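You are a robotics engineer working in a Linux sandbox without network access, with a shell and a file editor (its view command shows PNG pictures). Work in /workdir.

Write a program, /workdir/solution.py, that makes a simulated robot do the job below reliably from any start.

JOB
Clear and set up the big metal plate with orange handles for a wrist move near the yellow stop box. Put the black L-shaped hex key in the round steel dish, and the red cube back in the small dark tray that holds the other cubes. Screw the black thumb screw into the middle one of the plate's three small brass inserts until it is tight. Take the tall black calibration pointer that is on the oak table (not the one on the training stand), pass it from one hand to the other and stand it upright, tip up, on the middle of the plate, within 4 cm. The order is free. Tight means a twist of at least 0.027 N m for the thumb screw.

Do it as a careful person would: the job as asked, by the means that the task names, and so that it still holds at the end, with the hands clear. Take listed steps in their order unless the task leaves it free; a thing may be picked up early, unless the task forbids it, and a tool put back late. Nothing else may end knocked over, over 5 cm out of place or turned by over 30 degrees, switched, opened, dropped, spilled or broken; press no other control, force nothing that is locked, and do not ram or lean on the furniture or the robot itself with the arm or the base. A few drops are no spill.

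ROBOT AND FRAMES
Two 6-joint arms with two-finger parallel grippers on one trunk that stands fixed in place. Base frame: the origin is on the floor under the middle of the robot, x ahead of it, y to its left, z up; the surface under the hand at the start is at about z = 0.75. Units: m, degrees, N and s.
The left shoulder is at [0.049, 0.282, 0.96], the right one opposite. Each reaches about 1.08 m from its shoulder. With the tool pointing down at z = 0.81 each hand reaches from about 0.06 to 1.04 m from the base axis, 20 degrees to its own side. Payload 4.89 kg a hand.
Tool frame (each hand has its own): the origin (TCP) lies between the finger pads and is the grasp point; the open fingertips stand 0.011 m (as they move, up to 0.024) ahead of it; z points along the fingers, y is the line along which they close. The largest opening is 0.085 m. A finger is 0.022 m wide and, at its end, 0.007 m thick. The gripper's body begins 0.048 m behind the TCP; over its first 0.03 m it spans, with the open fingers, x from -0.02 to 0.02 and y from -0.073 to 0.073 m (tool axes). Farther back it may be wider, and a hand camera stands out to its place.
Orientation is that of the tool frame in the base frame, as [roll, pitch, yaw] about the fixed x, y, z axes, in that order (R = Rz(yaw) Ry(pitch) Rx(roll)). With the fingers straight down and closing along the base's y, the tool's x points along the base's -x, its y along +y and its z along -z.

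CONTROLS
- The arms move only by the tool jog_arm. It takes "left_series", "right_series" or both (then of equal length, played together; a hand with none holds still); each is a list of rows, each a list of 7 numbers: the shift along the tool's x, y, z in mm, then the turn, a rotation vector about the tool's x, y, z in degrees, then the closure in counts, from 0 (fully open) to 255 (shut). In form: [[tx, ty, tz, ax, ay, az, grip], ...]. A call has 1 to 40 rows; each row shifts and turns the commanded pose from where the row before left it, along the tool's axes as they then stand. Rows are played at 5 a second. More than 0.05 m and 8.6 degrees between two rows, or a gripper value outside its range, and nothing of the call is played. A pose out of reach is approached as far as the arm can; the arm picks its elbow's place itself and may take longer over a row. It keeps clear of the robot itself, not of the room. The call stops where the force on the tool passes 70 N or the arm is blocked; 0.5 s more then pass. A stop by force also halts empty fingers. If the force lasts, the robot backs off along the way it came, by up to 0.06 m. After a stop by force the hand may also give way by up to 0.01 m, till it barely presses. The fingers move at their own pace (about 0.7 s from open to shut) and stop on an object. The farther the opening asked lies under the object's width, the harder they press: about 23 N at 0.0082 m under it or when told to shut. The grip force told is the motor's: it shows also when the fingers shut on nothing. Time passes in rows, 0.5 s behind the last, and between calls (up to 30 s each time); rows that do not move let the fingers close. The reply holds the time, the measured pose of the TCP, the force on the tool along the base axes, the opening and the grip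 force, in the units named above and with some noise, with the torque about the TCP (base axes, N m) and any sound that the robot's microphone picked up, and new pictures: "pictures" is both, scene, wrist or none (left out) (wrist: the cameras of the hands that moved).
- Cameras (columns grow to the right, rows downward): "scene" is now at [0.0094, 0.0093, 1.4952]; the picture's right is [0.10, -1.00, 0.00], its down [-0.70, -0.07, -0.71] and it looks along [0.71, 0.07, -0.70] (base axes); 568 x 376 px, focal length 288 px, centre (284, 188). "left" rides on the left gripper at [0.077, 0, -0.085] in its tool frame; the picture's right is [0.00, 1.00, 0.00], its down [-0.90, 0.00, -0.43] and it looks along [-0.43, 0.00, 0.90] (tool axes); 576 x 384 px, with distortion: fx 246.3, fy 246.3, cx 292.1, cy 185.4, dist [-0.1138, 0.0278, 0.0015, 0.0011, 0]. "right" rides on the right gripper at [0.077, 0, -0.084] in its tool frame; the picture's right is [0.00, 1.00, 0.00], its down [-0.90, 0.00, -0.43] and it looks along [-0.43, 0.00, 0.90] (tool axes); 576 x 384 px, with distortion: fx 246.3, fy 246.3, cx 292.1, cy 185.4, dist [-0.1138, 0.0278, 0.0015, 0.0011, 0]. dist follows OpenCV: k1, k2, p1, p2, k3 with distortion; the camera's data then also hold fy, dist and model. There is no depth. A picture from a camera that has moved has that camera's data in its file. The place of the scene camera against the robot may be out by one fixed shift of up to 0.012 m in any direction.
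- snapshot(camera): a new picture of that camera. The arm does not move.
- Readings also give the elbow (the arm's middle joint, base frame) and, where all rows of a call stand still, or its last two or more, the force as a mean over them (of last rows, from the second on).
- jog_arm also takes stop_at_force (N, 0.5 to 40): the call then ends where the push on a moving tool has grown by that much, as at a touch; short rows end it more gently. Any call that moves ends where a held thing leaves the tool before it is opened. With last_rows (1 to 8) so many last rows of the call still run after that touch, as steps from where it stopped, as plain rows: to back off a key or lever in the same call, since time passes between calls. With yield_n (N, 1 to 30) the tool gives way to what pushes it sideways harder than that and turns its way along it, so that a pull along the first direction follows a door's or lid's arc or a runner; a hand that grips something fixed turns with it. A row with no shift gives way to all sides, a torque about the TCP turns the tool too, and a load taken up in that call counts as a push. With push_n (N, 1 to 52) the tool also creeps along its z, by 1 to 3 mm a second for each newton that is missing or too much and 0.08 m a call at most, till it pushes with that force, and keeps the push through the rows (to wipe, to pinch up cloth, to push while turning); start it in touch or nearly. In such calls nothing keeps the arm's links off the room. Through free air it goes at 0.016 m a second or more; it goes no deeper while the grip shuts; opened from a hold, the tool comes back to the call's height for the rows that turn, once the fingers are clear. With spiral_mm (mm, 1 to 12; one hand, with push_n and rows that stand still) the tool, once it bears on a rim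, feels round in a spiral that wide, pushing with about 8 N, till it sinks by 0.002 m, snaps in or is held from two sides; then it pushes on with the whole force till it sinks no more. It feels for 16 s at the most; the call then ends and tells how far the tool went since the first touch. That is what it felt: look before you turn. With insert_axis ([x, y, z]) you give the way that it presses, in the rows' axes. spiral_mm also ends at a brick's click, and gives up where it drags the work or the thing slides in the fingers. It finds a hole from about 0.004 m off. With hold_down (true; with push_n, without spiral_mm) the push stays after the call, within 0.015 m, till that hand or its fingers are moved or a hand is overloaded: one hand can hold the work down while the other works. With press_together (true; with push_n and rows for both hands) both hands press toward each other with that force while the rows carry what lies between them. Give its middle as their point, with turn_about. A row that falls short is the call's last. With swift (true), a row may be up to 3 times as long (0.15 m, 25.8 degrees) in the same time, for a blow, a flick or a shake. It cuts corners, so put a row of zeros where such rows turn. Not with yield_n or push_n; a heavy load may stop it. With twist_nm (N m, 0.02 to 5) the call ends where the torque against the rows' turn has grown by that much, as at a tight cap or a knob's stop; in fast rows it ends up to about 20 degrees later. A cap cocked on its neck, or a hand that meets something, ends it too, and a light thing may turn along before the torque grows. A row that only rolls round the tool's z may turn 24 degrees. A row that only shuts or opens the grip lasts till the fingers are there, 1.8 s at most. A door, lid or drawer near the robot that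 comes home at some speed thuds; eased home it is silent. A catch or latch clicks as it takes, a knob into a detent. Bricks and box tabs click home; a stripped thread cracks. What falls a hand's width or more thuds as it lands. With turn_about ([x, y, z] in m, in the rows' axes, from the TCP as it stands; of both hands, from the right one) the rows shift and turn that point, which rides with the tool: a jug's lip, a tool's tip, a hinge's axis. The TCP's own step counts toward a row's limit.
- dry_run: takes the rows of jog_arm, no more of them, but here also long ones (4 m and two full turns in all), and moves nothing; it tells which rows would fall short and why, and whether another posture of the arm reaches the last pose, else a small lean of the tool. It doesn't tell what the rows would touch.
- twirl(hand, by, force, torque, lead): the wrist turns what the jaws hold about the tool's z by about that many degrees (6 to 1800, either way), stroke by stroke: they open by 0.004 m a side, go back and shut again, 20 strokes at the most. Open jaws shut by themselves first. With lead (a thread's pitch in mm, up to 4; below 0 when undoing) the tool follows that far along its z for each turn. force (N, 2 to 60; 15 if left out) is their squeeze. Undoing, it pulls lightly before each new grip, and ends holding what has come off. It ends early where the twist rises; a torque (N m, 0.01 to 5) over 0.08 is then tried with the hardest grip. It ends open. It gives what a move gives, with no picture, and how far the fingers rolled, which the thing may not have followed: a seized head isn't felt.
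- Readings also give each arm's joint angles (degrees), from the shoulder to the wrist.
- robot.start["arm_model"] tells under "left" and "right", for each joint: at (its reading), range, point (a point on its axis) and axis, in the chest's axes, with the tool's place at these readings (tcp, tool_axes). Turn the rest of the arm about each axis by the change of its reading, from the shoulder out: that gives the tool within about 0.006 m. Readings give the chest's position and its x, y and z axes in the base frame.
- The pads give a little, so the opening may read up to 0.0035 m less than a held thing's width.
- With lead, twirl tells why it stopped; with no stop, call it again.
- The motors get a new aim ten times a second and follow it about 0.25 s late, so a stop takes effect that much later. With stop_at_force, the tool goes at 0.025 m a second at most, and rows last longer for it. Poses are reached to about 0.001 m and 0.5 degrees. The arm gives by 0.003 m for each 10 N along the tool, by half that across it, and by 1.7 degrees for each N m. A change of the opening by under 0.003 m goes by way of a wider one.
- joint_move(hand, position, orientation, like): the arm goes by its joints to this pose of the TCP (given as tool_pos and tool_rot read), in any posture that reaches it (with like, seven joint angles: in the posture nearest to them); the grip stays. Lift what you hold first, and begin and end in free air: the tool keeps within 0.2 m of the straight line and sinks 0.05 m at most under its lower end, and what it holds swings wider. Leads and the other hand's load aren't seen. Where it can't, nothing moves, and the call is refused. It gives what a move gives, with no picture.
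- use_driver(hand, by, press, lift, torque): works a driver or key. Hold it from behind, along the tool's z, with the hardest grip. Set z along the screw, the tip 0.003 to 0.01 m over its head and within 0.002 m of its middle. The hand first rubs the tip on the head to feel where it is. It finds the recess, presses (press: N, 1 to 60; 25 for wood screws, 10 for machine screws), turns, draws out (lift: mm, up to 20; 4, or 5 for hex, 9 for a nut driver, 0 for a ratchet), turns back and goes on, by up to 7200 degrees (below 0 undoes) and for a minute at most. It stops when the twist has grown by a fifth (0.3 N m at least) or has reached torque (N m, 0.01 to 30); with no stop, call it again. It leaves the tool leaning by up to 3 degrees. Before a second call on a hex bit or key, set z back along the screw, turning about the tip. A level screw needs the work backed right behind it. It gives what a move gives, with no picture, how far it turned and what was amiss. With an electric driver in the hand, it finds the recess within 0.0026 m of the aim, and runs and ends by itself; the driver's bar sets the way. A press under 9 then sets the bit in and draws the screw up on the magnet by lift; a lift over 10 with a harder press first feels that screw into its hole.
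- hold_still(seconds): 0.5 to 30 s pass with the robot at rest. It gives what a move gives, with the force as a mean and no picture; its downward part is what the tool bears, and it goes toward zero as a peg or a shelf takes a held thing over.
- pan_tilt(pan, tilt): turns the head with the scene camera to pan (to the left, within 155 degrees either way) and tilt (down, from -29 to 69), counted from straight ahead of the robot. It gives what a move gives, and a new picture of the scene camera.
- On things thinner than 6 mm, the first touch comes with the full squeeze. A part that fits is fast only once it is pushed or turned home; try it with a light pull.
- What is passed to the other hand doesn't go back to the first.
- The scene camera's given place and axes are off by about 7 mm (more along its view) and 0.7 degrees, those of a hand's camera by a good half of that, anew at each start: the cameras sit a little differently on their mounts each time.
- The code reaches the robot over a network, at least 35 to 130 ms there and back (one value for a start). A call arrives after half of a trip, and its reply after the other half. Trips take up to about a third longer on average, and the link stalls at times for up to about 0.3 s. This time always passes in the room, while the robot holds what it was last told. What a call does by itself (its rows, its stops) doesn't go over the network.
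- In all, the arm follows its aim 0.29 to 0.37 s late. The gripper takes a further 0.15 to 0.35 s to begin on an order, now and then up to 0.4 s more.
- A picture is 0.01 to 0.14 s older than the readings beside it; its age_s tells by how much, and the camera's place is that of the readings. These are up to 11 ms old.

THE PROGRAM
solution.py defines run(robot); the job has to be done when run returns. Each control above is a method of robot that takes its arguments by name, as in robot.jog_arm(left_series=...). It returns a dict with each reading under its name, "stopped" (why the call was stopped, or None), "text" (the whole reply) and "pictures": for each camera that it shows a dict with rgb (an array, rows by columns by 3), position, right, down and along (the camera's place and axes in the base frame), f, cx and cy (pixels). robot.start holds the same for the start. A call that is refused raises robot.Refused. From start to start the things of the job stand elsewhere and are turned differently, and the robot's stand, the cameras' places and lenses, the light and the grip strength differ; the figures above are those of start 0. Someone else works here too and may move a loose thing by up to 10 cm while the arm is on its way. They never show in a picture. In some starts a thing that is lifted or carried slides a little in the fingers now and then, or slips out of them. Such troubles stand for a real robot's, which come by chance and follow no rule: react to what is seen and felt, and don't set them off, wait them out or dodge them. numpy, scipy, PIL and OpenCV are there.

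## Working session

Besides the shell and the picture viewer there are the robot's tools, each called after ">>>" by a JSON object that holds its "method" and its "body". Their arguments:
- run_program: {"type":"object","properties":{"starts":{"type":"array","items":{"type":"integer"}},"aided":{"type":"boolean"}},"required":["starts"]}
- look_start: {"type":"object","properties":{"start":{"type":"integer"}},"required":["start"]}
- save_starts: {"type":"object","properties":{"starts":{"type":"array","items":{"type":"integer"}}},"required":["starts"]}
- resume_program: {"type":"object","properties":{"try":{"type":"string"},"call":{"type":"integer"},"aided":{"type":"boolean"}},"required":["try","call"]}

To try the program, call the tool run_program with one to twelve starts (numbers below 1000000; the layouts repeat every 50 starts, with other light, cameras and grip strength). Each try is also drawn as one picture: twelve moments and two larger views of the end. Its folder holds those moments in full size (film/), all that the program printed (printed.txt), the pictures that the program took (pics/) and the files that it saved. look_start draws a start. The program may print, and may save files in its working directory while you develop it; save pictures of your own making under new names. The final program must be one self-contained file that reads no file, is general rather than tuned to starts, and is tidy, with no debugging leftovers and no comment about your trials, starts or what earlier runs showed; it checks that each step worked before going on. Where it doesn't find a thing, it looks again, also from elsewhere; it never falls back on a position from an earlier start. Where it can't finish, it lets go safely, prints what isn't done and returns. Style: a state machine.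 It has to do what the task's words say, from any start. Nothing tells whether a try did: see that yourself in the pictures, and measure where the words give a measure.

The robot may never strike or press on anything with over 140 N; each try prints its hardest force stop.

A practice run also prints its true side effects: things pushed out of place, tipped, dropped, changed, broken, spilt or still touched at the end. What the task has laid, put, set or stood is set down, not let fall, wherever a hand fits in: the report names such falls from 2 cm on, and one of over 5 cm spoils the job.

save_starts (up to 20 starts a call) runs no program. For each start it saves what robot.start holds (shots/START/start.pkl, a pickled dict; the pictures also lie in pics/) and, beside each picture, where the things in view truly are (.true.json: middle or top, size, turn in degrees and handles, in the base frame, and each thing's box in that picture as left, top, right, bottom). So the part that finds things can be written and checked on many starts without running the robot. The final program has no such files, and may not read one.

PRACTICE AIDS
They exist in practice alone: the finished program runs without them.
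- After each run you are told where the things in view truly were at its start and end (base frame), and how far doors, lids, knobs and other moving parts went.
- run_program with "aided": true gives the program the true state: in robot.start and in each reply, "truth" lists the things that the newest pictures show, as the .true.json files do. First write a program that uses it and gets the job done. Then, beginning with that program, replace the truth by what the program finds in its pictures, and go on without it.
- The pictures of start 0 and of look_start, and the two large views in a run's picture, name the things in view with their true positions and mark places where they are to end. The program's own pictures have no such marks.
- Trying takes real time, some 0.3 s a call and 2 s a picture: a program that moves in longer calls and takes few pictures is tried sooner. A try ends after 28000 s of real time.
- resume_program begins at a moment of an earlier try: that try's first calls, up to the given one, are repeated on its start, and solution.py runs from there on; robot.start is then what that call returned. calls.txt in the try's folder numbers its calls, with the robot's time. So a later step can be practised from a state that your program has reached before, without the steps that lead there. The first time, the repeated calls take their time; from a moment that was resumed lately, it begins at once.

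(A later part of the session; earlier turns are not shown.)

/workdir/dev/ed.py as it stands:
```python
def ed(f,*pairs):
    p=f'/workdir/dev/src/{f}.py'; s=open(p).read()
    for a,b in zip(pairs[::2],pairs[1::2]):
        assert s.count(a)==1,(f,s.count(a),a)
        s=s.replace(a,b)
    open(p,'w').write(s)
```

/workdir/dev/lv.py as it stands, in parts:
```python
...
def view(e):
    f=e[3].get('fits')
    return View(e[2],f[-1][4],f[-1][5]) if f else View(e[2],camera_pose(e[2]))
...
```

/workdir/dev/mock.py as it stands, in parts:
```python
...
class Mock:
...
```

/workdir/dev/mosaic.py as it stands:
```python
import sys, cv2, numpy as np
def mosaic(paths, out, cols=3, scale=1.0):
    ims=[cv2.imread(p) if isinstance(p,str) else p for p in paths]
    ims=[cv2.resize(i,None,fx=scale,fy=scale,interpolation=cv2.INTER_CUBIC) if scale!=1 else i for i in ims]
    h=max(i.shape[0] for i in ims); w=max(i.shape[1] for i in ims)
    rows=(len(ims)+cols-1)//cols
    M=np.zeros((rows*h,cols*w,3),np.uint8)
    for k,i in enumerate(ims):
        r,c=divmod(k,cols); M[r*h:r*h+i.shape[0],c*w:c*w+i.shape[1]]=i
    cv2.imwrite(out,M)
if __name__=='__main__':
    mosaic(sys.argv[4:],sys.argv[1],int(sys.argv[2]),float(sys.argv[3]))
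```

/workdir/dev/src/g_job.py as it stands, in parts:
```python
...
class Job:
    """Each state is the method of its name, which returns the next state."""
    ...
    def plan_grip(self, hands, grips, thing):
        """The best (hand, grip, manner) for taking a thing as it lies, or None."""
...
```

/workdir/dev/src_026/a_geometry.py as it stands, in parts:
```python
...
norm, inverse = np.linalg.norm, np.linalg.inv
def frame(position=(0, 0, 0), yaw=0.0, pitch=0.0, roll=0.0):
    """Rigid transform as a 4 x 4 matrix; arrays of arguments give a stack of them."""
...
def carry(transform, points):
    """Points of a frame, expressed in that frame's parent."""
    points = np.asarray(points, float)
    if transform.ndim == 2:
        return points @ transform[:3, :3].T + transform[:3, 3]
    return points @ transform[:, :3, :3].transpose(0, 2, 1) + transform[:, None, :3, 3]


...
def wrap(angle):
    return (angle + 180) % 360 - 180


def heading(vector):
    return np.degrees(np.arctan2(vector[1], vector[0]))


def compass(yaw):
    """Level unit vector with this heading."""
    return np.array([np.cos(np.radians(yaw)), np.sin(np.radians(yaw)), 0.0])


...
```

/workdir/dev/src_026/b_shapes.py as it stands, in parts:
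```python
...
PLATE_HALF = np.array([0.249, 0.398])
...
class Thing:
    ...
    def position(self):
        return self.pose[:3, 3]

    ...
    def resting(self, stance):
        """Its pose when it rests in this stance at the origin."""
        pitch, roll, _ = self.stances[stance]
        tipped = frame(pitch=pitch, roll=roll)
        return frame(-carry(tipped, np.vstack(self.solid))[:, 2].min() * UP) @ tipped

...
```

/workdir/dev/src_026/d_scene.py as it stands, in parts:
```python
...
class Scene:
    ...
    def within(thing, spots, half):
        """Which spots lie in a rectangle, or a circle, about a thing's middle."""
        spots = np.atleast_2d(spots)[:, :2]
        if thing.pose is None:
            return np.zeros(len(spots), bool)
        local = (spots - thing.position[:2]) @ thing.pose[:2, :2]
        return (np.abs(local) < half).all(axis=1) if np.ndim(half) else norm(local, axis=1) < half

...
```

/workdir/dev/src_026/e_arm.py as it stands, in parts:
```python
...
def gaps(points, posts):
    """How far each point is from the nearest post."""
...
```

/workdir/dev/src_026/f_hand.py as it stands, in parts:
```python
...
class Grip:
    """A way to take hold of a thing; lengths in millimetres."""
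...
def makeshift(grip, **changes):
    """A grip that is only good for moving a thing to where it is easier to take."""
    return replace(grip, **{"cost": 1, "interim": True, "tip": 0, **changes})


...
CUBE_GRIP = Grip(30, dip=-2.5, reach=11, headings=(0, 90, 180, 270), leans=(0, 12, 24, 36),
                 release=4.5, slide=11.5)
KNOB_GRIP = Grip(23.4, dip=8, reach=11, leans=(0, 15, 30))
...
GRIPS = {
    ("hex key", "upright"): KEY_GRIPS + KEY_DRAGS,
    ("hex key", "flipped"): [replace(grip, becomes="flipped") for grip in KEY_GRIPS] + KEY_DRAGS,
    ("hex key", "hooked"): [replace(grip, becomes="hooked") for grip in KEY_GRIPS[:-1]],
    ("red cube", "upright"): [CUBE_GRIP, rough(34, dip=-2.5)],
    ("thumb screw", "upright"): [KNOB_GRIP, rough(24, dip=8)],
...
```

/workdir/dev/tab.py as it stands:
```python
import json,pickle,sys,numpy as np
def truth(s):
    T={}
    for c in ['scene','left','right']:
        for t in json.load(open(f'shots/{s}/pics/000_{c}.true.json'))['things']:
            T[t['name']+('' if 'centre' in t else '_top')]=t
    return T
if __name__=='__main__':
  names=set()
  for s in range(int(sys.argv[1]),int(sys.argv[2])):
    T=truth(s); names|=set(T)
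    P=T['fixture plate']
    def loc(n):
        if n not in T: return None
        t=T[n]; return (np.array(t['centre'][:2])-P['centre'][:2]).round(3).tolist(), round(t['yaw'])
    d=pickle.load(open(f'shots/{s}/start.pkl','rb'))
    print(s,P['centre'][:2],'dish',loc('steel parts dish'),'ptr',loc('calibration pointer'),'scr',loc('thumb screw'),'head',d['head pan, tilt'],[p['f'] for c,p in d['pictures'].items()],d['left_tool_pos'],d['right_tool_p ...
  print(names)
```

>>> {"method": "run_program", "body": {"starts": [251,257,263,268], "aided": true}}

```text
start 251: the program ran to its end; ended at 802 s after 277 calls; force stops 0; side effects: none; picture: runs/028_start251/film.png
truly, at the start (base frame, m): hex key middle [0.87, -0.13, 0.784], turned -90.0 degrees; parts dish top [0.463, -0.125, 0.764], turned -84.0 degrees; red practice cube middle [0.85, 0.04, 0.797], turned -90.0 degrees; cube tray top [0.562, 0.235, 0.752], turned -90.0 degrees; calibration pointer middle [0.317, -0.061, 0.818], turned -116.0 degrees; fixture plate middle [0.907, 0.04, 0.785], turned -90.0 degrees; yellow box stop release knob middle [0.735, 0.247, 0.874], turned to -0.0 degrees (shut 0.0, open 40.0); green practice cube middle [0.543, 0.197, 0.768], turned -88.0 degrees; blue practice cube middle [0.543, 0.235, 0.768], turned -90.0 degrees; black practice cube middle [0.581, 0.235, 0.768], turned -89.0 degrees; yellow practice cube middle [0.581, 0.273, 0.768], turned -91.0 degrees; steel parts dish middle [0.463, -0.125, 0.771], turned -84.0 degrees; cube tray middle [0.562, 0.235, 0.758], turned -90.0 degrees; yellow stop box middle [0.735, 0.254, 0.823], turned -90.0 degrees; thumb screw middle [0.45, 0.07, 0.764], turned -90.0 degrees
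truly, at the end (base frame, m): hex key middle [0.461, -0.126, 0.766], turned -98.0 degrees; parts dish top [0.463, -0.125, 0.764], turned -84.0 degrees; red practice cube middle [0.582, 0.198, 0.768], turned -2.0 degrees; cube tray top [0.562, 0.235, 0.752], turned -90.0 degrees; calibration pointer middle [0.906, 0.039, 0.85], turned 110.0 degrees; fixture plate middle [0.907, 0.04, 0.785], turned -90.0 degrees; turntable power switch middle [0.352, -0.8, 0.823], turned to 0.0 degrees (shut 0.0, open 60.0); turntable mode switch middle [0.352, -0.855, 0.823], turned to 0.0 degrees (shut 0.0, open 60.0)
truly, parts that move: yellow box stop release knob turns from 0 (shut) to 40 (open) degrees: -0 at the start, -0 to -0 on the way, -0 at the end; yellow box stop button slides from 0 (shut) to 5 (open) mm: -0 at the start, -0 to -0 on the way, -0 at the end; mouse wheel turns from 0 (shut) to 360 (open) degrees: -0 at the start, -0 to -0 on the way, -0 at the end; turntable power switch turns from 0 (shut) to 60 (open) degrees: 0 at the start, 0 to 0 on the way, 0 at the end; turntable mode switch turns from 0 (shut) to 60 (open) degrees: 0 at the start, 0 to 0 on the way, 0 at the end
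PICK: the red cube is no longer where it was
All done.

start 257: the program ran to its end; ended at 730 s after 260 calls; force stops 0; side effects: none; picture: runs/028_start257/film.png
truly, at the start (base frame, m): hex key middle [0.87, -0.18, 0.784], turned -90.0 degrees; parts dish top [0.386, -0.352, 0.764], turned -4.0 degrees; red practice cube middle [0.85, -0.01, 0.797], turned -90.0 degrees; cube tray top [0.562, 0.185, 0.752], turned -90.0 degrees; calibration pointer middle [0.332, -0.068, 0.818], turned -130.0 degrees; fixture plate middle [0.907, -0.01, 0.785], turned -90.0 degrees; yellow box stop release knob middle [0.735, 0.197, 0.874], turned to -0.0 degrees (shut 0.0, open 40.0); steel parts dish middle [0.386, -0.352, 0.771], turned -4.0 degrees; blue practice cube middle [0.543, 0.185, 0.768], turned -90.0 degrees; yellow practice cube middle [0.581, 0.223, 0.768], turned -91.0 degrees; green practice cube middle [0.543, 0.147, 0.768], turned -88.0 degrees; black practice cube middle [0.581, 0.185, 0.768], turned -89.0 degrees; yellow stop box middle [0.735, 0.204, 0.823], turned -90.0 degrees; cube tray middle [0.562, 0.185, 0.758], turned -90.0 degrees; thumb screw middle [0.45, 0.02, 0.764], turned -90.0 degrees
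truly, at the end (base frame, m): hex key middle [0.384, -0.352, 0.766], turned -119.0 degrees; parts dish top [0.386, -0.352, 0.764], turned -4.0 degrees; red practice cube middle [0.58, 0.145, 0.768], turned -91.0 degrees; cube tray top [0.562, 0.185, 0.752], turned -90.0 degrees; calibration pointer middle [0.908, -0.01, 0.85], turned 180.0 degrees; fixture plate middle [0.907, -0.01, 0.785], turned -90.0 degrees; steel parts dish middle [0.386, -0.352, 0.771], turned -4.0 degrees; turntable power switch middle [0.352, -0.85, 0.823], turned to 0.0 degrees (shut 0.0, open 60.0)
truly, parts that move: yellow box stop release knob turns from 0 (shut) to 40 (open) degrees: -0 at the start, -0 to -0 on the way, -0 at the end; turntable power switch turns from 0 (shut) to 60 (open) degrees: 0 at the start, 0 to 0 on the way, 0 at the end; yellow box stop button slides from 0 (shut) to 5 (open) mm: -0 at the start, -0 to -0 on the way, -0 at the end; mouse wheel turns from 0 (shut) to 360 (open) degrees: -0 at the start, -0 to -0 on the way, -0 at the end
All done.

start 263: the program ran to its end; ended at 677 s after 342 calls; force stops 0; side effects: thumb screw tipped; picture: runs/028_start263/film.png
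truly, at the start (base frame, m): hex key middle [0.87, -0.08, 0.784], turned -90.0 degrees; parts dish top [0.488, -0.272, 0.764], turned 148.0 degrees; red practice cube middle [0.85, 0.09, 0.797], turned -90.0 degrees; cube tray top [0.562, 0.285, 0.752], turned -90.0 degrees; calibration pointer middle [0.416, 0.05, 0.818], turned -23.0 degrees; fixture plate middle [0.907, 0.09, 0.785], turned -90.0 degrees; yellow box stop release knob middle [0.735, 0.297, 0.874], turned to -0.0 degrees (shut 0.0, open 40.0); yellow stop box middle [0.735, 0.304, 0.823], turned -90.0 degrees; yellow practice cube middle [0.581, 0.323, 0.768], turned -91.0 degrees; blue practice cube middle [0.543, 0.285, 0.768], turned -90.0 degrees; black practice cube middle [0.581, 0.285, 0.768], turned -89.0 degrees; green practice cube middle [0.543, 0.247, 0.768], turned -88.0 degrees; steel parts dish middle [0.488, -0.272, 0.771], turned 148.0 degrees; cube tray middle [0.562, 0.285, 0.758], turned -90.0 degrees; thumb screw middle [0.45, 0.12, 0.764], turned -90.0 degrees
truly, at the end (base frame, m): hex key middle [0.486, -0.271, 0.766], turned -120.0 degrees; parts dish top [0.488, -0.272, 0.764], turned 148.0 degrees; red practice cube middle [0.578, 0.245, 0.768], turned -90.0 degrees; cube tray top [0.562, 0.285, 0.752], turned -90.0 degrees; middle threaded brass insert middle [0.729, 0.027, 0.778], turned -90.0 degrees; calibration pointer middle [0.905, 0.089, 0.85], turned -150.0 degrees; fixture plate middle [0.907, 0.09, 0.785], turned -90.0 degrees; turntable power switch middle [0.352, -0.75, 0.823], turned to 0.0 degrees (shut 0.0, open 60.0); turntable mode switch middle [0.352, -0.805, 0.823], turned to 0.0 degrees (shut 0.0, open 60.0); steel parts dish middle [0.488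, -0.272, 0.771], turned 148.0 degrees; yellow practice cube middle [0.581, 0.323, 0.768], turned -91.0 degrees; blue practice cube middle [0.543, 0.285, 0.768], turned -90.0 degrees; turntable speed switch middle [0.352, -0.86, 0.823], turned to 0.0 degrees (shut 0.0, open 60.0)
truly, parts that move: yellow box stop release knob turns from 0 (shut) to 40 (open) degrees: -0 at the start, -0 to -0 on the way, -0 at the end; turntable mode switch turns from 0 (shut) to 60 (open) degrees: 0 at the start, 0 to 0 on the way, 0 at the end; yellow box stop button slides from 0 (shut) to 5 (open) mm: -0 at the start, -0 to -0 on the way, -0 at the end; turntable power switch turns from 0 (shut) to 60 (open) degrees: 0 at the start, 0 to 0 on the way, 0 at the end; turntable speed switch turns from 0 (shut) to 60 (open) degrees: 0 at the start, 0 to 0 on the way, 0 at the end
PLACE: the red cube slipped out of the left hand
PLACE: the pointer slipped out of the right hand
SEAT: the thumb screw slipped out of the left hand
PICK: no room to take the thumb screw
PICK: no room to take the thumb screw
PICK: no room to take the thumb screw
PICK: no room to take the thumb screw
PICK: no room to take the thumb screw
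PICK: the left hand missed the thumb screw
PICK: no room to take the thumb screw
PICK: no room to take the thumb screw
PICK: no room to take the thumb screw
PICK: no room to take the thumb screw
Not done: thumb screw.

start 268: the program ran to its end; ended at 776 s after 261 calls; force stops 0; side effects: none; picture: runs/028_start268/film.png
truly, at the start (base frame, m): hex key middle [0.92, -0.13, 0.784], turned -90.0 degrees; parts dish top [0.514, -0.338, 0.764], turned 178.0 degrees; red practice cube middle [0.9, 0.04, 0.797], turned -90.0 degrees; cube tray top [0.612, 0.235, 0.752], turned -90.0 degrees; calibration pointer middle [0.337, 0.014, 0.818], turned -96.0 degrees; fixture plate middle [0.957, 0.04, 0.785], turned -90.0 degrees; blue practice cube middle [0.593, 0.235, 0.768], turned -90.0 degrees; green practice cube middle [0.593, 0.197, 0.768], turned -88.0 degrees; black practice cube middle [0.631, 0.235, 0.768], turned -89.0 degrees; yellow practice cube middle [0.631, 0.273, 0.768], turned -91.0 degrees; cube tray middle [0.612, 0.235, 0.758], turned -90.0 degrees; yellow box stop release knob middle [0.785, 0.246, 0.874], turned to -0.0 degrees (shut 0.0, open 40.0); thumb screw middle [0.5, 0.07, 0.764], turned -90.0 degrees; steel parts dish middle [0.514, -0.338, 0.771], turned 178.0 degrees; yellow stop box middle [0.785, 0.254, 0.823], turned -90.0 degrees
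truly, at the end (base frame, m): hex key middle [0.511, -0.339, 0.766], turned -100.0 degrees; parts dish top [0.514, -0.338, 0.764], turned 178.0 degrees; red practice cube middle [0.629, 0.196, 0.768], turned -91.0 degrees; cube tray top [0.612, 0.235, 0.752], turned -90.0 degrees; middle threaded brass insert middle [0.779, -0.023, 0.778], turned -90.0 degrees; calibration pointer middle [0.958, 0.04, 0.85], turned 0.0 degrees; fixture plate middle [0.957, 0.04, 0.785], turned -90.0 degrees; turntable power switch middle [0.402, -0.8, 0.823], turned to 0.0 degrees (shut 0.0, open 60.0); steel parts dish middle [0.514, -0.338, 0.771], turned 178.0 degrees; turntable mode switch middle [0.402, -0.855, 0.823], turned to 0.0 degrees (shut 0.0, open 60.0)
truly, parts that move: yellow box stop release knob turns from 0 (shut) to 40 (open) degrees: -0 at the start, -0 to -0 on the way, -0 at the end; turntable power switch turns from 0 (shut) to 60 (open) degrees: 0 at the start, 0 to 0 on the way, 0 at the end; yellow box stop button slides from 0 (shut) to 5 (open) mm: -0 at the start, -0 to -0 on the way, -0 at the end; mouse wheel turns from 0 (shut) to 360 (open) degrees: -0 at the start, -0 to -0 on the way, -0 at the end; turntable mode switch turns from 0 (shut) to 60 (open) degrees: 0 at the start, 0 to 0 on the way, 0 at the end
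PICK: the hex key is no longer where it was
All done.
```

```bash
cd /workdir && grep -c ERROR runs/028_*/log.txt; sed -n '/STATE PICK thumb/,$p' runs/028_start263/log.txt | sed 's/  */ /g; s/jog_arm //' | cut -c1-170 | grep -vE "^ *[0-9.]+ [lr] [0-9]+ \[.*\] $" | head -90
```

```text
runs/028_start251/log.txt:0
runs/028_start257/log.txt:0
runs/028_start263/log.txt:0
runs/028_start268/log.txt:0
 500.4 STATE PICK thumb screw
 500.4 plan ('left', (0, 0, 0), (320, 0, 1), '')
 509.9 l 1 [ 0.4507 0.1191 0.8975 -41.1 -0. ] w 0.0411 F [0.3, 0.3, -0.4] pic#68 
 509.9 track thumb screw OK 0.98 at [0.4497 0.1203 0.7644] yaw -2 upright err [-0.3 0.3 0.4] pic#68 cpu 0.0
 514.8 l 1 [ 0.45 0.1198 0.8335 -41.6 -0. ] w 0.0411 F [0.1, 0.1, 0.2] pic#69 
 514.8 track thumb screw OK 0.97 at [0.4499 0.1203 0.7644] yaw 3 upright err [-0.1 0.3 0.4] pic#69 cpu 0.0
 518.2 l 13 {'stop_at_force': 3} [ 0.4507 0.1202 0.7888 -36.9003 -0.2 ] w 0.0411 F [0.3, -0.5, 0.6] 
 519.1 l 1 [ 0.4506 0.1201 0.7887 -36.9003 -0.2 ] w 0.0411 F [0.5, 0.1, 0.1] pic#70 
 519.1 track thumb screw OK 0.96 at [0.4499 0.12 0.7644] yaw 7 upright err [-0.1 0. 0.4] pic#70 cpu 0.0
 524.6 slide_clear -> True
 527.3 STATE SEAT thumb screw
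 530.0 l 12 [ 0.7024 0.0375 0.862 -39.401 -0.3 ] w 0.0 F [-1.3, 0.5, 1.5] STOP stopped in row 11 (left hand): the held thing left the tool; the commanded pose is now the 
 534.2 hold_still r 0 {'seconds': 2} [ 0.3808 -0.5191 1.1009 0.1003 -0.2 ] w 0.0849 F [0.3, -0.3, 0.5] 
 534.2 SETBACK seat the thumb screw slipped out of the left hand
 534.2 STATE RECOVER thumb screw
 534.2 STATE FIND thumb screw
 537.2 l 1 [ 0.7393 0.0166 0.9828 -30.8003 0.1 ] w 0.0846 F [0.5, -1.0, -0.1] pic#71 
 537.2 spot thumb screw OK 0.71 at [0.6444 0.0228 0.7592] yaw 21 leaning err [-11.6 -3.2 0.2] pic#71 cpu 0.2
 539.9 l 1 [ 0.6813 -0.0009 0.9482 -34.301 -0.3 ] w 0.0846 F [-0.1, 0.2, 0.1] pic#72 
 539.9 spot thumb screw OK 0.89 at [0.6432 0.0237 0.7592] yaw 13 leaning err [-12.8 -2.3 0.2] pic#72 cpu 0.2
 543.0 l 1 [ 0.7368 0.0814 0.949 -34.301 -0.3 ] w 0.0846 F [-0.6, 0.2, -0.1] pic#73 
 546.4 l 1 [ 0.6245 -0.0853 0.948 -34.2 0. ] w 0.0846 F [0.4, -0.2, -0.4] pic#74 
 546.4 spot3 thumb screw OK 0.82 at [0.6565 0.027 0.7592] yaw -166 leaning err [0.5 1. 0.2] pic#72 cpu 0.5
 546.4 STATE PICK thumb screw
 546.4 plan None
 546.4 SETBACK pick no room to take the thumb screw
 546.4 STATE RECOVER thumb screw
 546.4 STATE FIND thumb screw
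 550.2 l 1 [ 0.6953 0.0034 0.9492 -33.4 -0. ] w 0.0846 F [0.0, 0.7, 0.3] pic#75 
 550.2 spot thumb screw OK 0.86 at [0.6426 0.0245 0.7592] yaw 6 leaning err [-13.4 -1.5 0.2] pic#75 cpu 0.2
 553.3 l 1 [ 0.7501 0.088 0.9469 -33.4 -0. ] w 0.0846 F [0.7, 0.5, 0.0] pic#76 
 556.7 l 1 [ 0.6411 -0.0797 0.949 -33.4 -0. ] w 0.0846 F [-0.6, 0.6, 0.4] pic#77 
 556.7 spot3 thumb screw OK 0.78 at [0.6566 0.0268 0.7592] yaw -165 leaning err [0.6 0.8 0.2] pic#75 cpu 0.7
 556.7 STATE PICK thumb screw
 556.7 plan None
 556.7 SETBACK pick no room to take the thumb screw
 556.7 STATE RECOVER thumb screw
 556.7 STATE FIND thumb screw
 560.7 l 1 [ 0.6961 0.0015 0.9499 -33.4 -0. ] w 0.0846 F [-1.1, -0.2, 0.8] pic#78 
 560.7 spot thumb screw OK 0.85 at [0.6429 0.0243 0.7592] yaw 7 leaning err [-13.1 -1.7 0.2] pic#78 cpu 0.1
 563.8 l 1 [ 0.7487 0.0859 0.9478 -33.4 -0. ] w 0.0846 F [-0.1, -0.4, -0.4] pic#79 
 566.7 l 1 [ 0.662 -0.0469 0.9491 -33.4 -0. ] w 0.0846 F [0.3, 0.1, 0.5] pic#80 
 566.7 spot3 thumb screw OK 0.80 at [0.6563 0.0265 0.7592] yaw -167 leaning err [0.3 0.5 0.2] pic#78 cpu 0.6
 566.7 STATE PICK thumb screw
 566.7 plan None
 566.7 SETBACK pick no room to take the thumb screw
 566.7 STATE RECOVER thumb screw
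 566.7 STATE FIND thumb screw
 570.3 l 1 [ 0.6937 0.003 0.9482 -33.4 -0. ] w 0.0846 F [0.2, -0.1, -0.2] pic#81 
 570.3 spot thumb screw OK 0.86 at [0.6428 0.024 0.7592] yaw 8 leaning err [-13.2 -2. 0.2] pic#81 cpu 0.2
 573.4 l 1 [ 0.7484 0.0857 0.9471 -33.4 -0. ] w 0.0846 F [-0.1, 0.7, 0.4] pic#82 
 573.4 spot2 thumb screw OK 0.71 at [0.6561 0.0255 0.7592] yaw -176 leaning err [ 0.1 -0.5 0.2] pic#81 cpu 0.3
 573.4 STATE PICK thumb screw
 573.4 plan None
 573.4 SETBACK pick no room to take the thumb screw
 573.4 STATE RECOVER thumb screw
 573.4 STATE FIND thumb screw
 577.0 l 1 [ 0.6944 0.0017 0.9476 -33.4002 0.1 ] w 0.0846 F [0.1, 0.3, 0.3] pic#83 
 577.0 spot thumb screw OK 0.85 at [0.6435 0.0225 0.7592] yaw 21 leaning err [-12.5 -3.5 0.2] pic#83 cpu 0.2
 579.7 l 1 [ 0.7284 0.0537 0.9486 -33.4 -0. ] w 0.0846 F [-0.5, -0.1, 0.0] pic#84 
 579.7 spot2 thumb screw OK 0.78 at [0.6496 0.0241 0.7644] yaw 177 head down err [-6.4 -1.9 5.4] pic#83 cpu 0.3
 579.7 STATE PICK thumb screw
 579.7 plan None
 579.7 SETBACK pick no room to take the thumb screw
 579.7 STATE RECOVER thumb screw
 579.7 STATE FIND thumb screw
 583.2 l 1 [ 0.6869 0.0009 0.9578 -33.8 -0. ] w 0.0846 F [0.2, 1.1, -0.4] pic#85 
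 583.2 spot thumb screw OK 0.88 at [0.643 0.0229 0.7592] yaw 19 leaning err [-13. -3.1 0.2] pic#85 cpu 0.2
 583.2 spot thumb screw OK 0.88 at [0.6429 0.0232 0.7592] yaw 17 leaning err [-13.1 -2.8 0.2] pic#85 cpu 0.1
 583.2 STATE PICK thumb screw
 583.2 plan ('left', (0, 0, -8), (340, 0, 1), '')
 587.6 l 1 [ 0.637 0.0259 0.8856 -2.8 -0. ] w 0.0456 F [-0.3, 0.4, -0.6] pic#86 
 587.6 track thumb screw OK 0.64 at [0.6415 0.021 0.7592] yaw 25 leaning err [-14.5 -5. 0.2] pic#86 cpu 0.0
 591.3 l 1 [ 0.6368 0.0204 0.8212 5.5 -0.2 ] w 0.0456 F [0.3, -0.4, -0.4] pic#87 
 591.3 track thumb screw OK 0.51 at [0.6394 0.0207 0.7592] yaw 23 leaning err [-16.6 -5.3 0.2] pic#87 cpu 0.0
 594.7 l 13 {'stop_at_force': 3} [ 0.6347 0.0193 0.7761 2.9995 -0.3 ] w 0.0456 F [0.1, -0.4, 0.2] 
 595.6 l 1 [ 0.6348 0.0195 0.7761 2.9995 -0.3 ] w 0.0456 F [0.5, 0.5, 0.2] pic#88 
 595.6 track thumb screw OK 0.52 at [0.6397 0.021 0.7592] yaw 22 leaning err [-16.3 -5. 0.2] pic#88 cpu 0.0
 605.5 SETBACK pick the left hand missed the thumb screw
 605.5 STATE RECOVER thumb screw
 607.3 STATE FIND thumb screw
 610.2 l 1 [ 0.6822 0.0286 0.9491 10.3 0. ] w 0.0846 F [0.7, -0.2, -0.3] pic#89 
 610.2 spot thumb screw OK 0.73 at [0.6468 0.0158 0.7592] yaw 24 leaning err [-13.2 -5.2 -0.8] pic#89 cpu 0.1
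 613.3 l 1 [ 0.6633 0.1284 0.9468 10.3 0. ] w 0.0846 F [1.7, 0.8, -0.3] pic#90 
 616.7 l 1 [ 0.6988 -0.0691 0.948 10.4 -0. ] w 0.0846 F [0.1, 0.2, 0.0] pic#91 
 616.7 spot3 thumb screw OK 0.74 at [0.6588 0.0233 0.7592] yaw -139 leaning err [-1.2 2.3 -0.8] pic#89 cpu 0.5
 616.7 STATE PICK thumb screw
 616.7 plan None
 616.7 SETBACK pick no room to take the thumb screw
 616.7 STATE RECOVER thumb screw
```

```bash
cd /workdir && python3 dev/lv.py 028_start263 2 1 72 74 87 88 raw; cat dev/zoom.py | head -20; cat dev/cover3.py; cat dev/cover4.py | head -50
```

```text
"""zoom.py run half scale idx... : crops about the last fitted thing, raw and with outline"""
import sys
from lv import *
a=sys.argv; L=load(a[1]); half=int(a[2]); ims=[]
for i in map(int,a[4:]):
    e=L[i]; v=view(e); name,ok,pose,*_=e[3]['fits'][-1]
    c=np.round(v.project(carry(pose,np.vstack(THINGS[name].solid)).mean(0))).astype(int)
    for o in (False,True):
        im=cv2.copyMakeBorder(picture(i,e,o),half,half,half,half,0)
        ims.append(im[c[1]:c[1]+2*half,c[0]:c[0]+2*half].copy())
mosaic(ims,'/workdir/dev/m.png',4,float(a[3]))
"""keys lying on the table at the plate's near edge"""
from mock import *
M=Mock(int(sys.argv[1]),0,0,0); J=Job(M); S=J.scene; rng=np.random.default_rng(1)
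for a,b in zip(S.things,M.W.things): a.pose=b.pose
t=J.thing=S.key; R=collections.Counter(); bad=[]; t0=time.time()
while sum(R.values())<60:
    p=carry(S.plate.pose,[-.249+rng.uniform(-.05,.03),rng.uniform(-.42,-.05),0]); t.pose=frame(p,rng.uniform(0,360))@t.resting('upright'); pts=carry(t.pose,np.array([[x,0,0] for x in range(-56,37,6)]+[[36,33,0]])/1000)
    out=S.plate.position[0]-.249-pts[:,0]
    if out.max()<.008 or out.min()>.01 or S.within(S.dish,pts,.075).any(): continue
    plan=J.plan_grip(J.hands,GRIPS[t.name,'upright'],t); R[plan and (plan[1].drags,plan[1].point[0])]+=1
    if not plan: bad.append((int(1000*out.max()),round(p[1]-S.plate.position[1],2)))
print(dict(R),bad,time.time()-t0)
from mock import *
M=Mock(9,0,0,0); J=Job(M); S=J.scene
for a,b in zip(S.things,M.W.things): a.pose=b.pose
t=J.thing=S.key; t.pose=frame([.6613,-.1211,.75],-116)@t.resting('upright')
p=J.plan_grip(J.hands,GRIPS[t.name,'upright'],t); print(p and (p[0].side,p[1].point,p[2],p[1].pose(t,*p[2])))
t.pose=frame([.631,-.485,.75],-134)@t.resting('upright'); S.plate.pose=frame([.857,.04,.75]); S.dish.pose=frame([.412,-.461,.75])
p=J.plan_grip(J.hands,GRIPS[t.name,'upright'],t); print(p and (p[0].side,p[1].point,p[2],p[1].pose(t,*p[2])))
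```

View /workdir/dev/m.png

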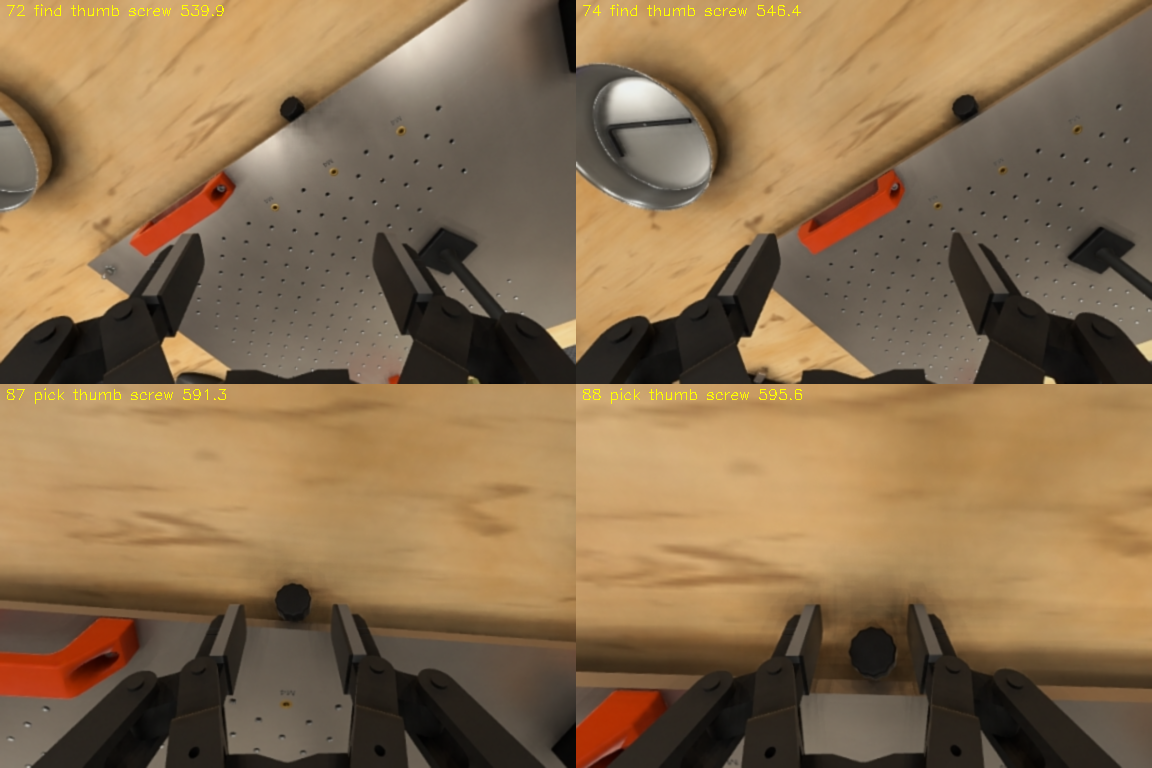

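```bash
cd /workdir/dev && cat > cover5.py <<'EOF'
"""things that have rolled up against the plate's near edge, the dish or the tray: cover5.py layout n what"""
from mock import *
M=Mock(int(sys.argv[1]),0,0,0); J=Job(M); S=J.scene; rng=np.random.default_rng(1); N=int(sys.argv[2]); what=sys.argv[3]
for a,b in zip(S.things,M.W.things): a.pose=b.pose
def dense(t):
    out=[]
    for p in t.solid:
        i=rng.integers(0,len(p),(600,2)); u=rng.random((600,1)); out+= [p,p[i[:,0]]*u+p[i[:,1]]*(1-u)]
    return np.vstack(out)
def inside(pts):
    h=pts[:,2]-.75
    plate=S.within(S.plate,pts,PLATE_HALF)&(h>.020)&(h<.032)
    r=norm(pts[:,:2]-S.dish.position[:2],axis=1); dish=(r<np.interp(h,[0,.042],[.055,.0755]))&(h<.042)
    tray=S.within(S.tray,pts,np.array([.042,.061]))&(h<.016)
    return (plate|dish|tray).any()
for t in [x for x in (S.screw,S.cube,S.pointer) if len(sys.argv)<5 or sys.argv[4] in x.name]:
    keep=t.pose; D=dense(t); J.thing=t
    for st in t.stances:
        R=collections.Counter(); bad=[]; t0=time.time()
        while sum(R.values())<N:
            yaw=rng.uniform(0,360); t.stance=st
            if what=='edge':
                ys={S.screw:(-.2,.08),S.cube:(-.05,.2),S.pointer:(-.25,.15)}[t]; p=carry(S.plate.pose,[-.249-.12,rng.uniform(*ys),0]); d=compass(0)
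            else:
                d=compass(rng.uniform(0,360)); p=getattr(S,what).position-.2*d
            if inside(carry(frame(p,yaw)@t.resting(st),D)): continue
            for step in (.01,.001):
                while not inside(carry(frame(p+step*d,yaw)@t.resting(st),D)) and p[0]<1: p=p+step*d
            p=p-d*rng.choice([0,0,.003,.008]); t.pose=frame(p,yaw)@t.resting(st); pts=carry(t.pose,D)
            posts=S.posts([t,S.plate,S.dish,S.tray])
            if gaps(pts,posts[posts[:,-1]>.752]).min()<.03 or p[0]>.9: continue
            if what!='edge' and S.within(S.plate,pts,PLATE_HALF+.01).any(): continue
            G=GRIPS[t.name,st]; plan=J.plan_grip(J.hands,G,t); R[plan and G.index(plan[1])]+=1
            if not plan: bad.append((int(wrap(yaw-heading(d))),round(float(p[1]-S.plate.position[1]),2)))
        print(t.name,st,dict(R),sorted(bad),f'{time.time()-t0:.0f}s',flush=True)
    t.pose,t.stance=keep,'upright'
EOF
nproc; (timeout 500 python3 cover5.py 13 30 edge screw > o1.txt 2>&1 &  timeout 500 python3 cover5.py 13 30 edge cube > o2.txt 2>&1 & timeout 500 python3 cover5.py 13 30 edge pointer > o3.txt 2>&1; wait); cat o1.txt o2.txt o3.txt
```

```text
2
thumb screw upright {0: 15, 1: 15} [] 26s
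thumb screw head down {None: 17, 0: 5, 1: 8} [(-154, 0.01), (-116, -0.12), (-116, -0.02), (-74, 0.06), (-43, -0.17), (4, 0.01), (43, 0.01), (47, -0.03), (70, -0.08), (79, 0.0), (95, -0.13), (104, -0.14), (122, -0.12), (142, -0.05), (151, -0.06), (154, 0.05), (167, -0.13)] 14s
thumb screw lying {2: 22, None: 7, 0: 1} [(-164, -0.13), (-149, -0.04), (-92, -0.02), (74, -0.19), (126, -0.01), (129, -0.06), (167, 0.04)] 9s
thumb screw leaning {2: 17, None: 13} [(-159, 0.05), (-151, -0.04), (-147, -0.14), (-138, -0.19), (-113, -0.08), (-111, 0.02), (-104, 0.02), (-90, -0.16), (120, -0.1), (134, 0.05), (146, -0.03), (154, -0.09), (176, -0.12)] 10s
red cube upright {1: 18, 0: 12} [] 12s
pointer upright {1: 24, 2: 6} [] 13s
pointer lying {0: 11, 2: 9, 1: 10} [] 2s
```

```bash
cd /workdir/dev && sed -i 's/(h>.020)/(h>.022)/' cover5.py && python3 - <<'EOF'
from ed import ed
ed('f_hand',
'''def rough(width, dip, **changes):
    """A last resort in a tight corner: the fingers pinch the thing whichever way they fit in."""
    return makeshift(Grip(width, dip, reach=0, headings=tuple(range(0, 360, 10)), spare=22, aside=5,
                          leeway=12), cost=2, **changes)
''',
'''def rough(width, dip, asides=(5,), **changes):
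    """Last resorts in a tight corner: the fingers pinch the thing whichever way they fit in."""
    pinch = Grip(width, dip, reach=0, headings=tuple(range(0, 360, 5)), spare=22, leeway=12)
    return [makeshift(pinch, aside=aside, cost=1.6 + 0.08 * aside, **changes) for aside in asides]
''',
'[CUBE_GRIP, rough(34, dip=-2.5)]', '[CUBE_GRIP, *rough(34, dip=-2.5)]',
'[KNOB_GRIP, rough(24, dip=8)]', '[KNOB_GRIP, *rough(24, dip=8)]',
'rough(24, dip=6.5, point=(0, 0, -8), becomes="leaning")]', '*rough(24, dip=8.5, asides=(3, 6, 9, 12), point=(0, 0, -4), becomes="leaning")]',
'rough(24, dip=9, point=(0, 0, -8), becomes="lying")]', '*rough(24, dip=9, asides=(3, 6, 9, 12), point=(0, 0, -4), becomes="lying")]',
'rough(24, dip=5, becomes="head down")]', '*rough(24, dip=5, asides=(5, 8, 11), becomes="head down")]')
ed('g_job',
'''                    views.append(hand.view())
                    break
        return views
''',
'''                    views.append(hand.view())
                    break
        hand.goal = middle
        return views
''')
EOF
(timeout 550 python3 cover5.py 13 40 edge screw > o1.txt 2>&1 &  (timeout 270 python3 cover5.py 13 20 dish screw; timeout 270 python3 cover5.py 13 20 tray screw) > o2.txt 2>&1 ; wait); cat o1.txt o2.txt; cat lv.py
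```

```text
thumb screw upright {0: 20, 1: 20} [] 33s
thumb screw head down {2: 3, None: 19, 3: 13, 1: 5} [(-164, -0.13), (-116, -0.12), (-116, -0.02), (-66, -0.13), (-43, -0.17), (-28, -0.2), (-7, -0.1), (4, -0.09), (35, -0.19), (42, -0.19), (45, -0.06), (62, 0.05), (74, -0.19), (95, -0.13), (104, -0.14), (126, -0.01), (151, -0.06), (154, 0.05), (167, -0.13)] 71s
thumb screw lying {3: 9, 4: 11, 0: 1, 5: 11, 2: 6, None: 2} [(-138, -0.19), (176, -0.12)] 70s
thumb screw leaning {2: 15, None: 2, 3: 6, 4: 5, 0: 1, 5: 11} [(-179, -0.18), (-165, -0.14)] 54s
thumb screw upright {0: 7, 1: 13} [] 15s
thumb screw head down {1: 17, 0: 3} [] 21s
thumb screw lying {2: 11, 0: 2, 3: 3, 1: 4} [] 14s
thumb screw leaning {2: 16, 3: 2, 1: 2} [] 16s
thumb screw upright {0: 16, None: 2, 1: 2} [(-114, 0.16), (60, 0.13)] 9s
thumb screw head down {0: 15, 1: 5} [] 7s
thumb screw lying {2: 15, 0: 1, 1: 4} [] 11s
thumb screw leaning {0: 7, 2: 13} [] 9s
"""lv.py run cols scale idx|tag ... : shows logged pictures with the fitted outlines"""
import pickle,sys,glob,time
exec('\n'.join(open(f).read() for f in sorted(glob.glob('/workdir/dev/src/[a-d]_*.py'))))
from mosaic import mosaic
THINGS={t.name:t for t in make_things()}
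NAMES={'plate':'fixture plate','dish':'steel parts dish','tray':'cube tray','hex key':'hex key','red cube':'red practice cube','thumb screw':'thumb screw','pointer':'calibration pointer'}
def load(run):
    L=pickle.load(open(glob.glob(f'/workdir/runs/{run}*/log.pkl')[0] if '_' not in run else f'/workdir/runs/{run}/log.pkl','rb'))
    for e in L: e[2]['rgb']=cv2.imdecode(e[2]['rgb'],1)
    return L
def view(e):
    f=e[3].get('fits')
    return View(e[2],f[-1][4],f[-1][5]) if f else View(e[2],camera_pose(e[2]))
def bgr(v): return np.ascontiguousarray(v.rgb[...,::-1].clip(0,255).astype(np.uint8))
def draw(v,im,parts,col):
    for p in parts: cv2.polylines(im,[cv2.convexHull(np.round(v.project(p)*16).astype(np.int32))],True,col,1,cv2.LINE_AA,4)
def picture(i,e,outline=True):
    v=view(e); im=bgr(v)
    for name,ok,pose,*_ in e[3].get('fits',[]):
        if pose is not None and outline: draw(v,im,[carry(pose,p) for p in THINGS[name].seen],(0,255,0) if ok else (0,0,255))
    cv2.putText(im,f'{i} {e[0]} {e[3]["t"]}',(5,15),0,0.5,(0,255,255),1); return im
if __name__=='__main__':
    a=sys.argv; L=load(a[1]); sel=a[4:]
    mosaic([picture(i,e,'raw' not in sel) for i,e in enumerate(L) if not sel or str(i) in sel or any(s in e[0] for s in sel)],'/workdir/dev/m.png',int(a[2]),float(a[3]))
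```

```bash
cd /workdir/dev && python3 - <<'EOF'
from ed import ed
ed('f_hand',
'''    pinch = Grip(width, dip, reach=0, headings=tuple(range(0, 360, 5)), spare=22, leeway=12)
''',
'''    pinch = Grip(width, dip, reach=0, headings=tuple(range(0, 360, 6)), leans=(0, 14), spare=22,
                 leeway=12)
''',
'asides=(5, 8, 11), becomes="head down"', 'asides=(5, 8, 11, 13), becomes="head down"')
EOF
(timeout 550 python3 cover5.py 13 30 edge screw > o1.txt 2>&1 &  (timeout 270 python3 cover5.py 13 20 tray screw; timeout 270 python3 cover5.py 13 20 tray cube; timeout 270 python3 cover5.py 13 20 dish pointer;  timeout 270 python3 cover5.py 13 20 tray pointer) > o2.txt 2>&1 ; wait); cat o1.txt o2.txt
```

```text
thumb screw upright {0: 15, 1: 15} [] 37s
thumb screw head down {4: 10, 3: 6, 2: 9, 1: 5} [] 110s
thumb screw lying {2: 19, 3: 5, 5: 2, 4: 3, 0: 1} [] 97s
thumb screw leaning {2: 16, 3: 7, 5: 4, 4: 3} [] 113s
thumb screw upright {0: 16, 1: 4} [] 12s
thumb screw head down {0: 15, 1: 5} [] 15s
thumb screw lying {2: 15, 0: 1, 1: 4} [] 23s
thumb screw leaning {0: 7, 2: 13} [] 15s
red cube upright {0: 20} [] 3s
pointer upright {2: 13, 1: 4, 0: 3} [] 4s
pointer lying {0: 7, 1: 6, 2: 7} [] 1s
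pointer upright {0: 20} [] 3s
pointer lying {1: 6, 0: 10, 2: 4} [] 1s
```

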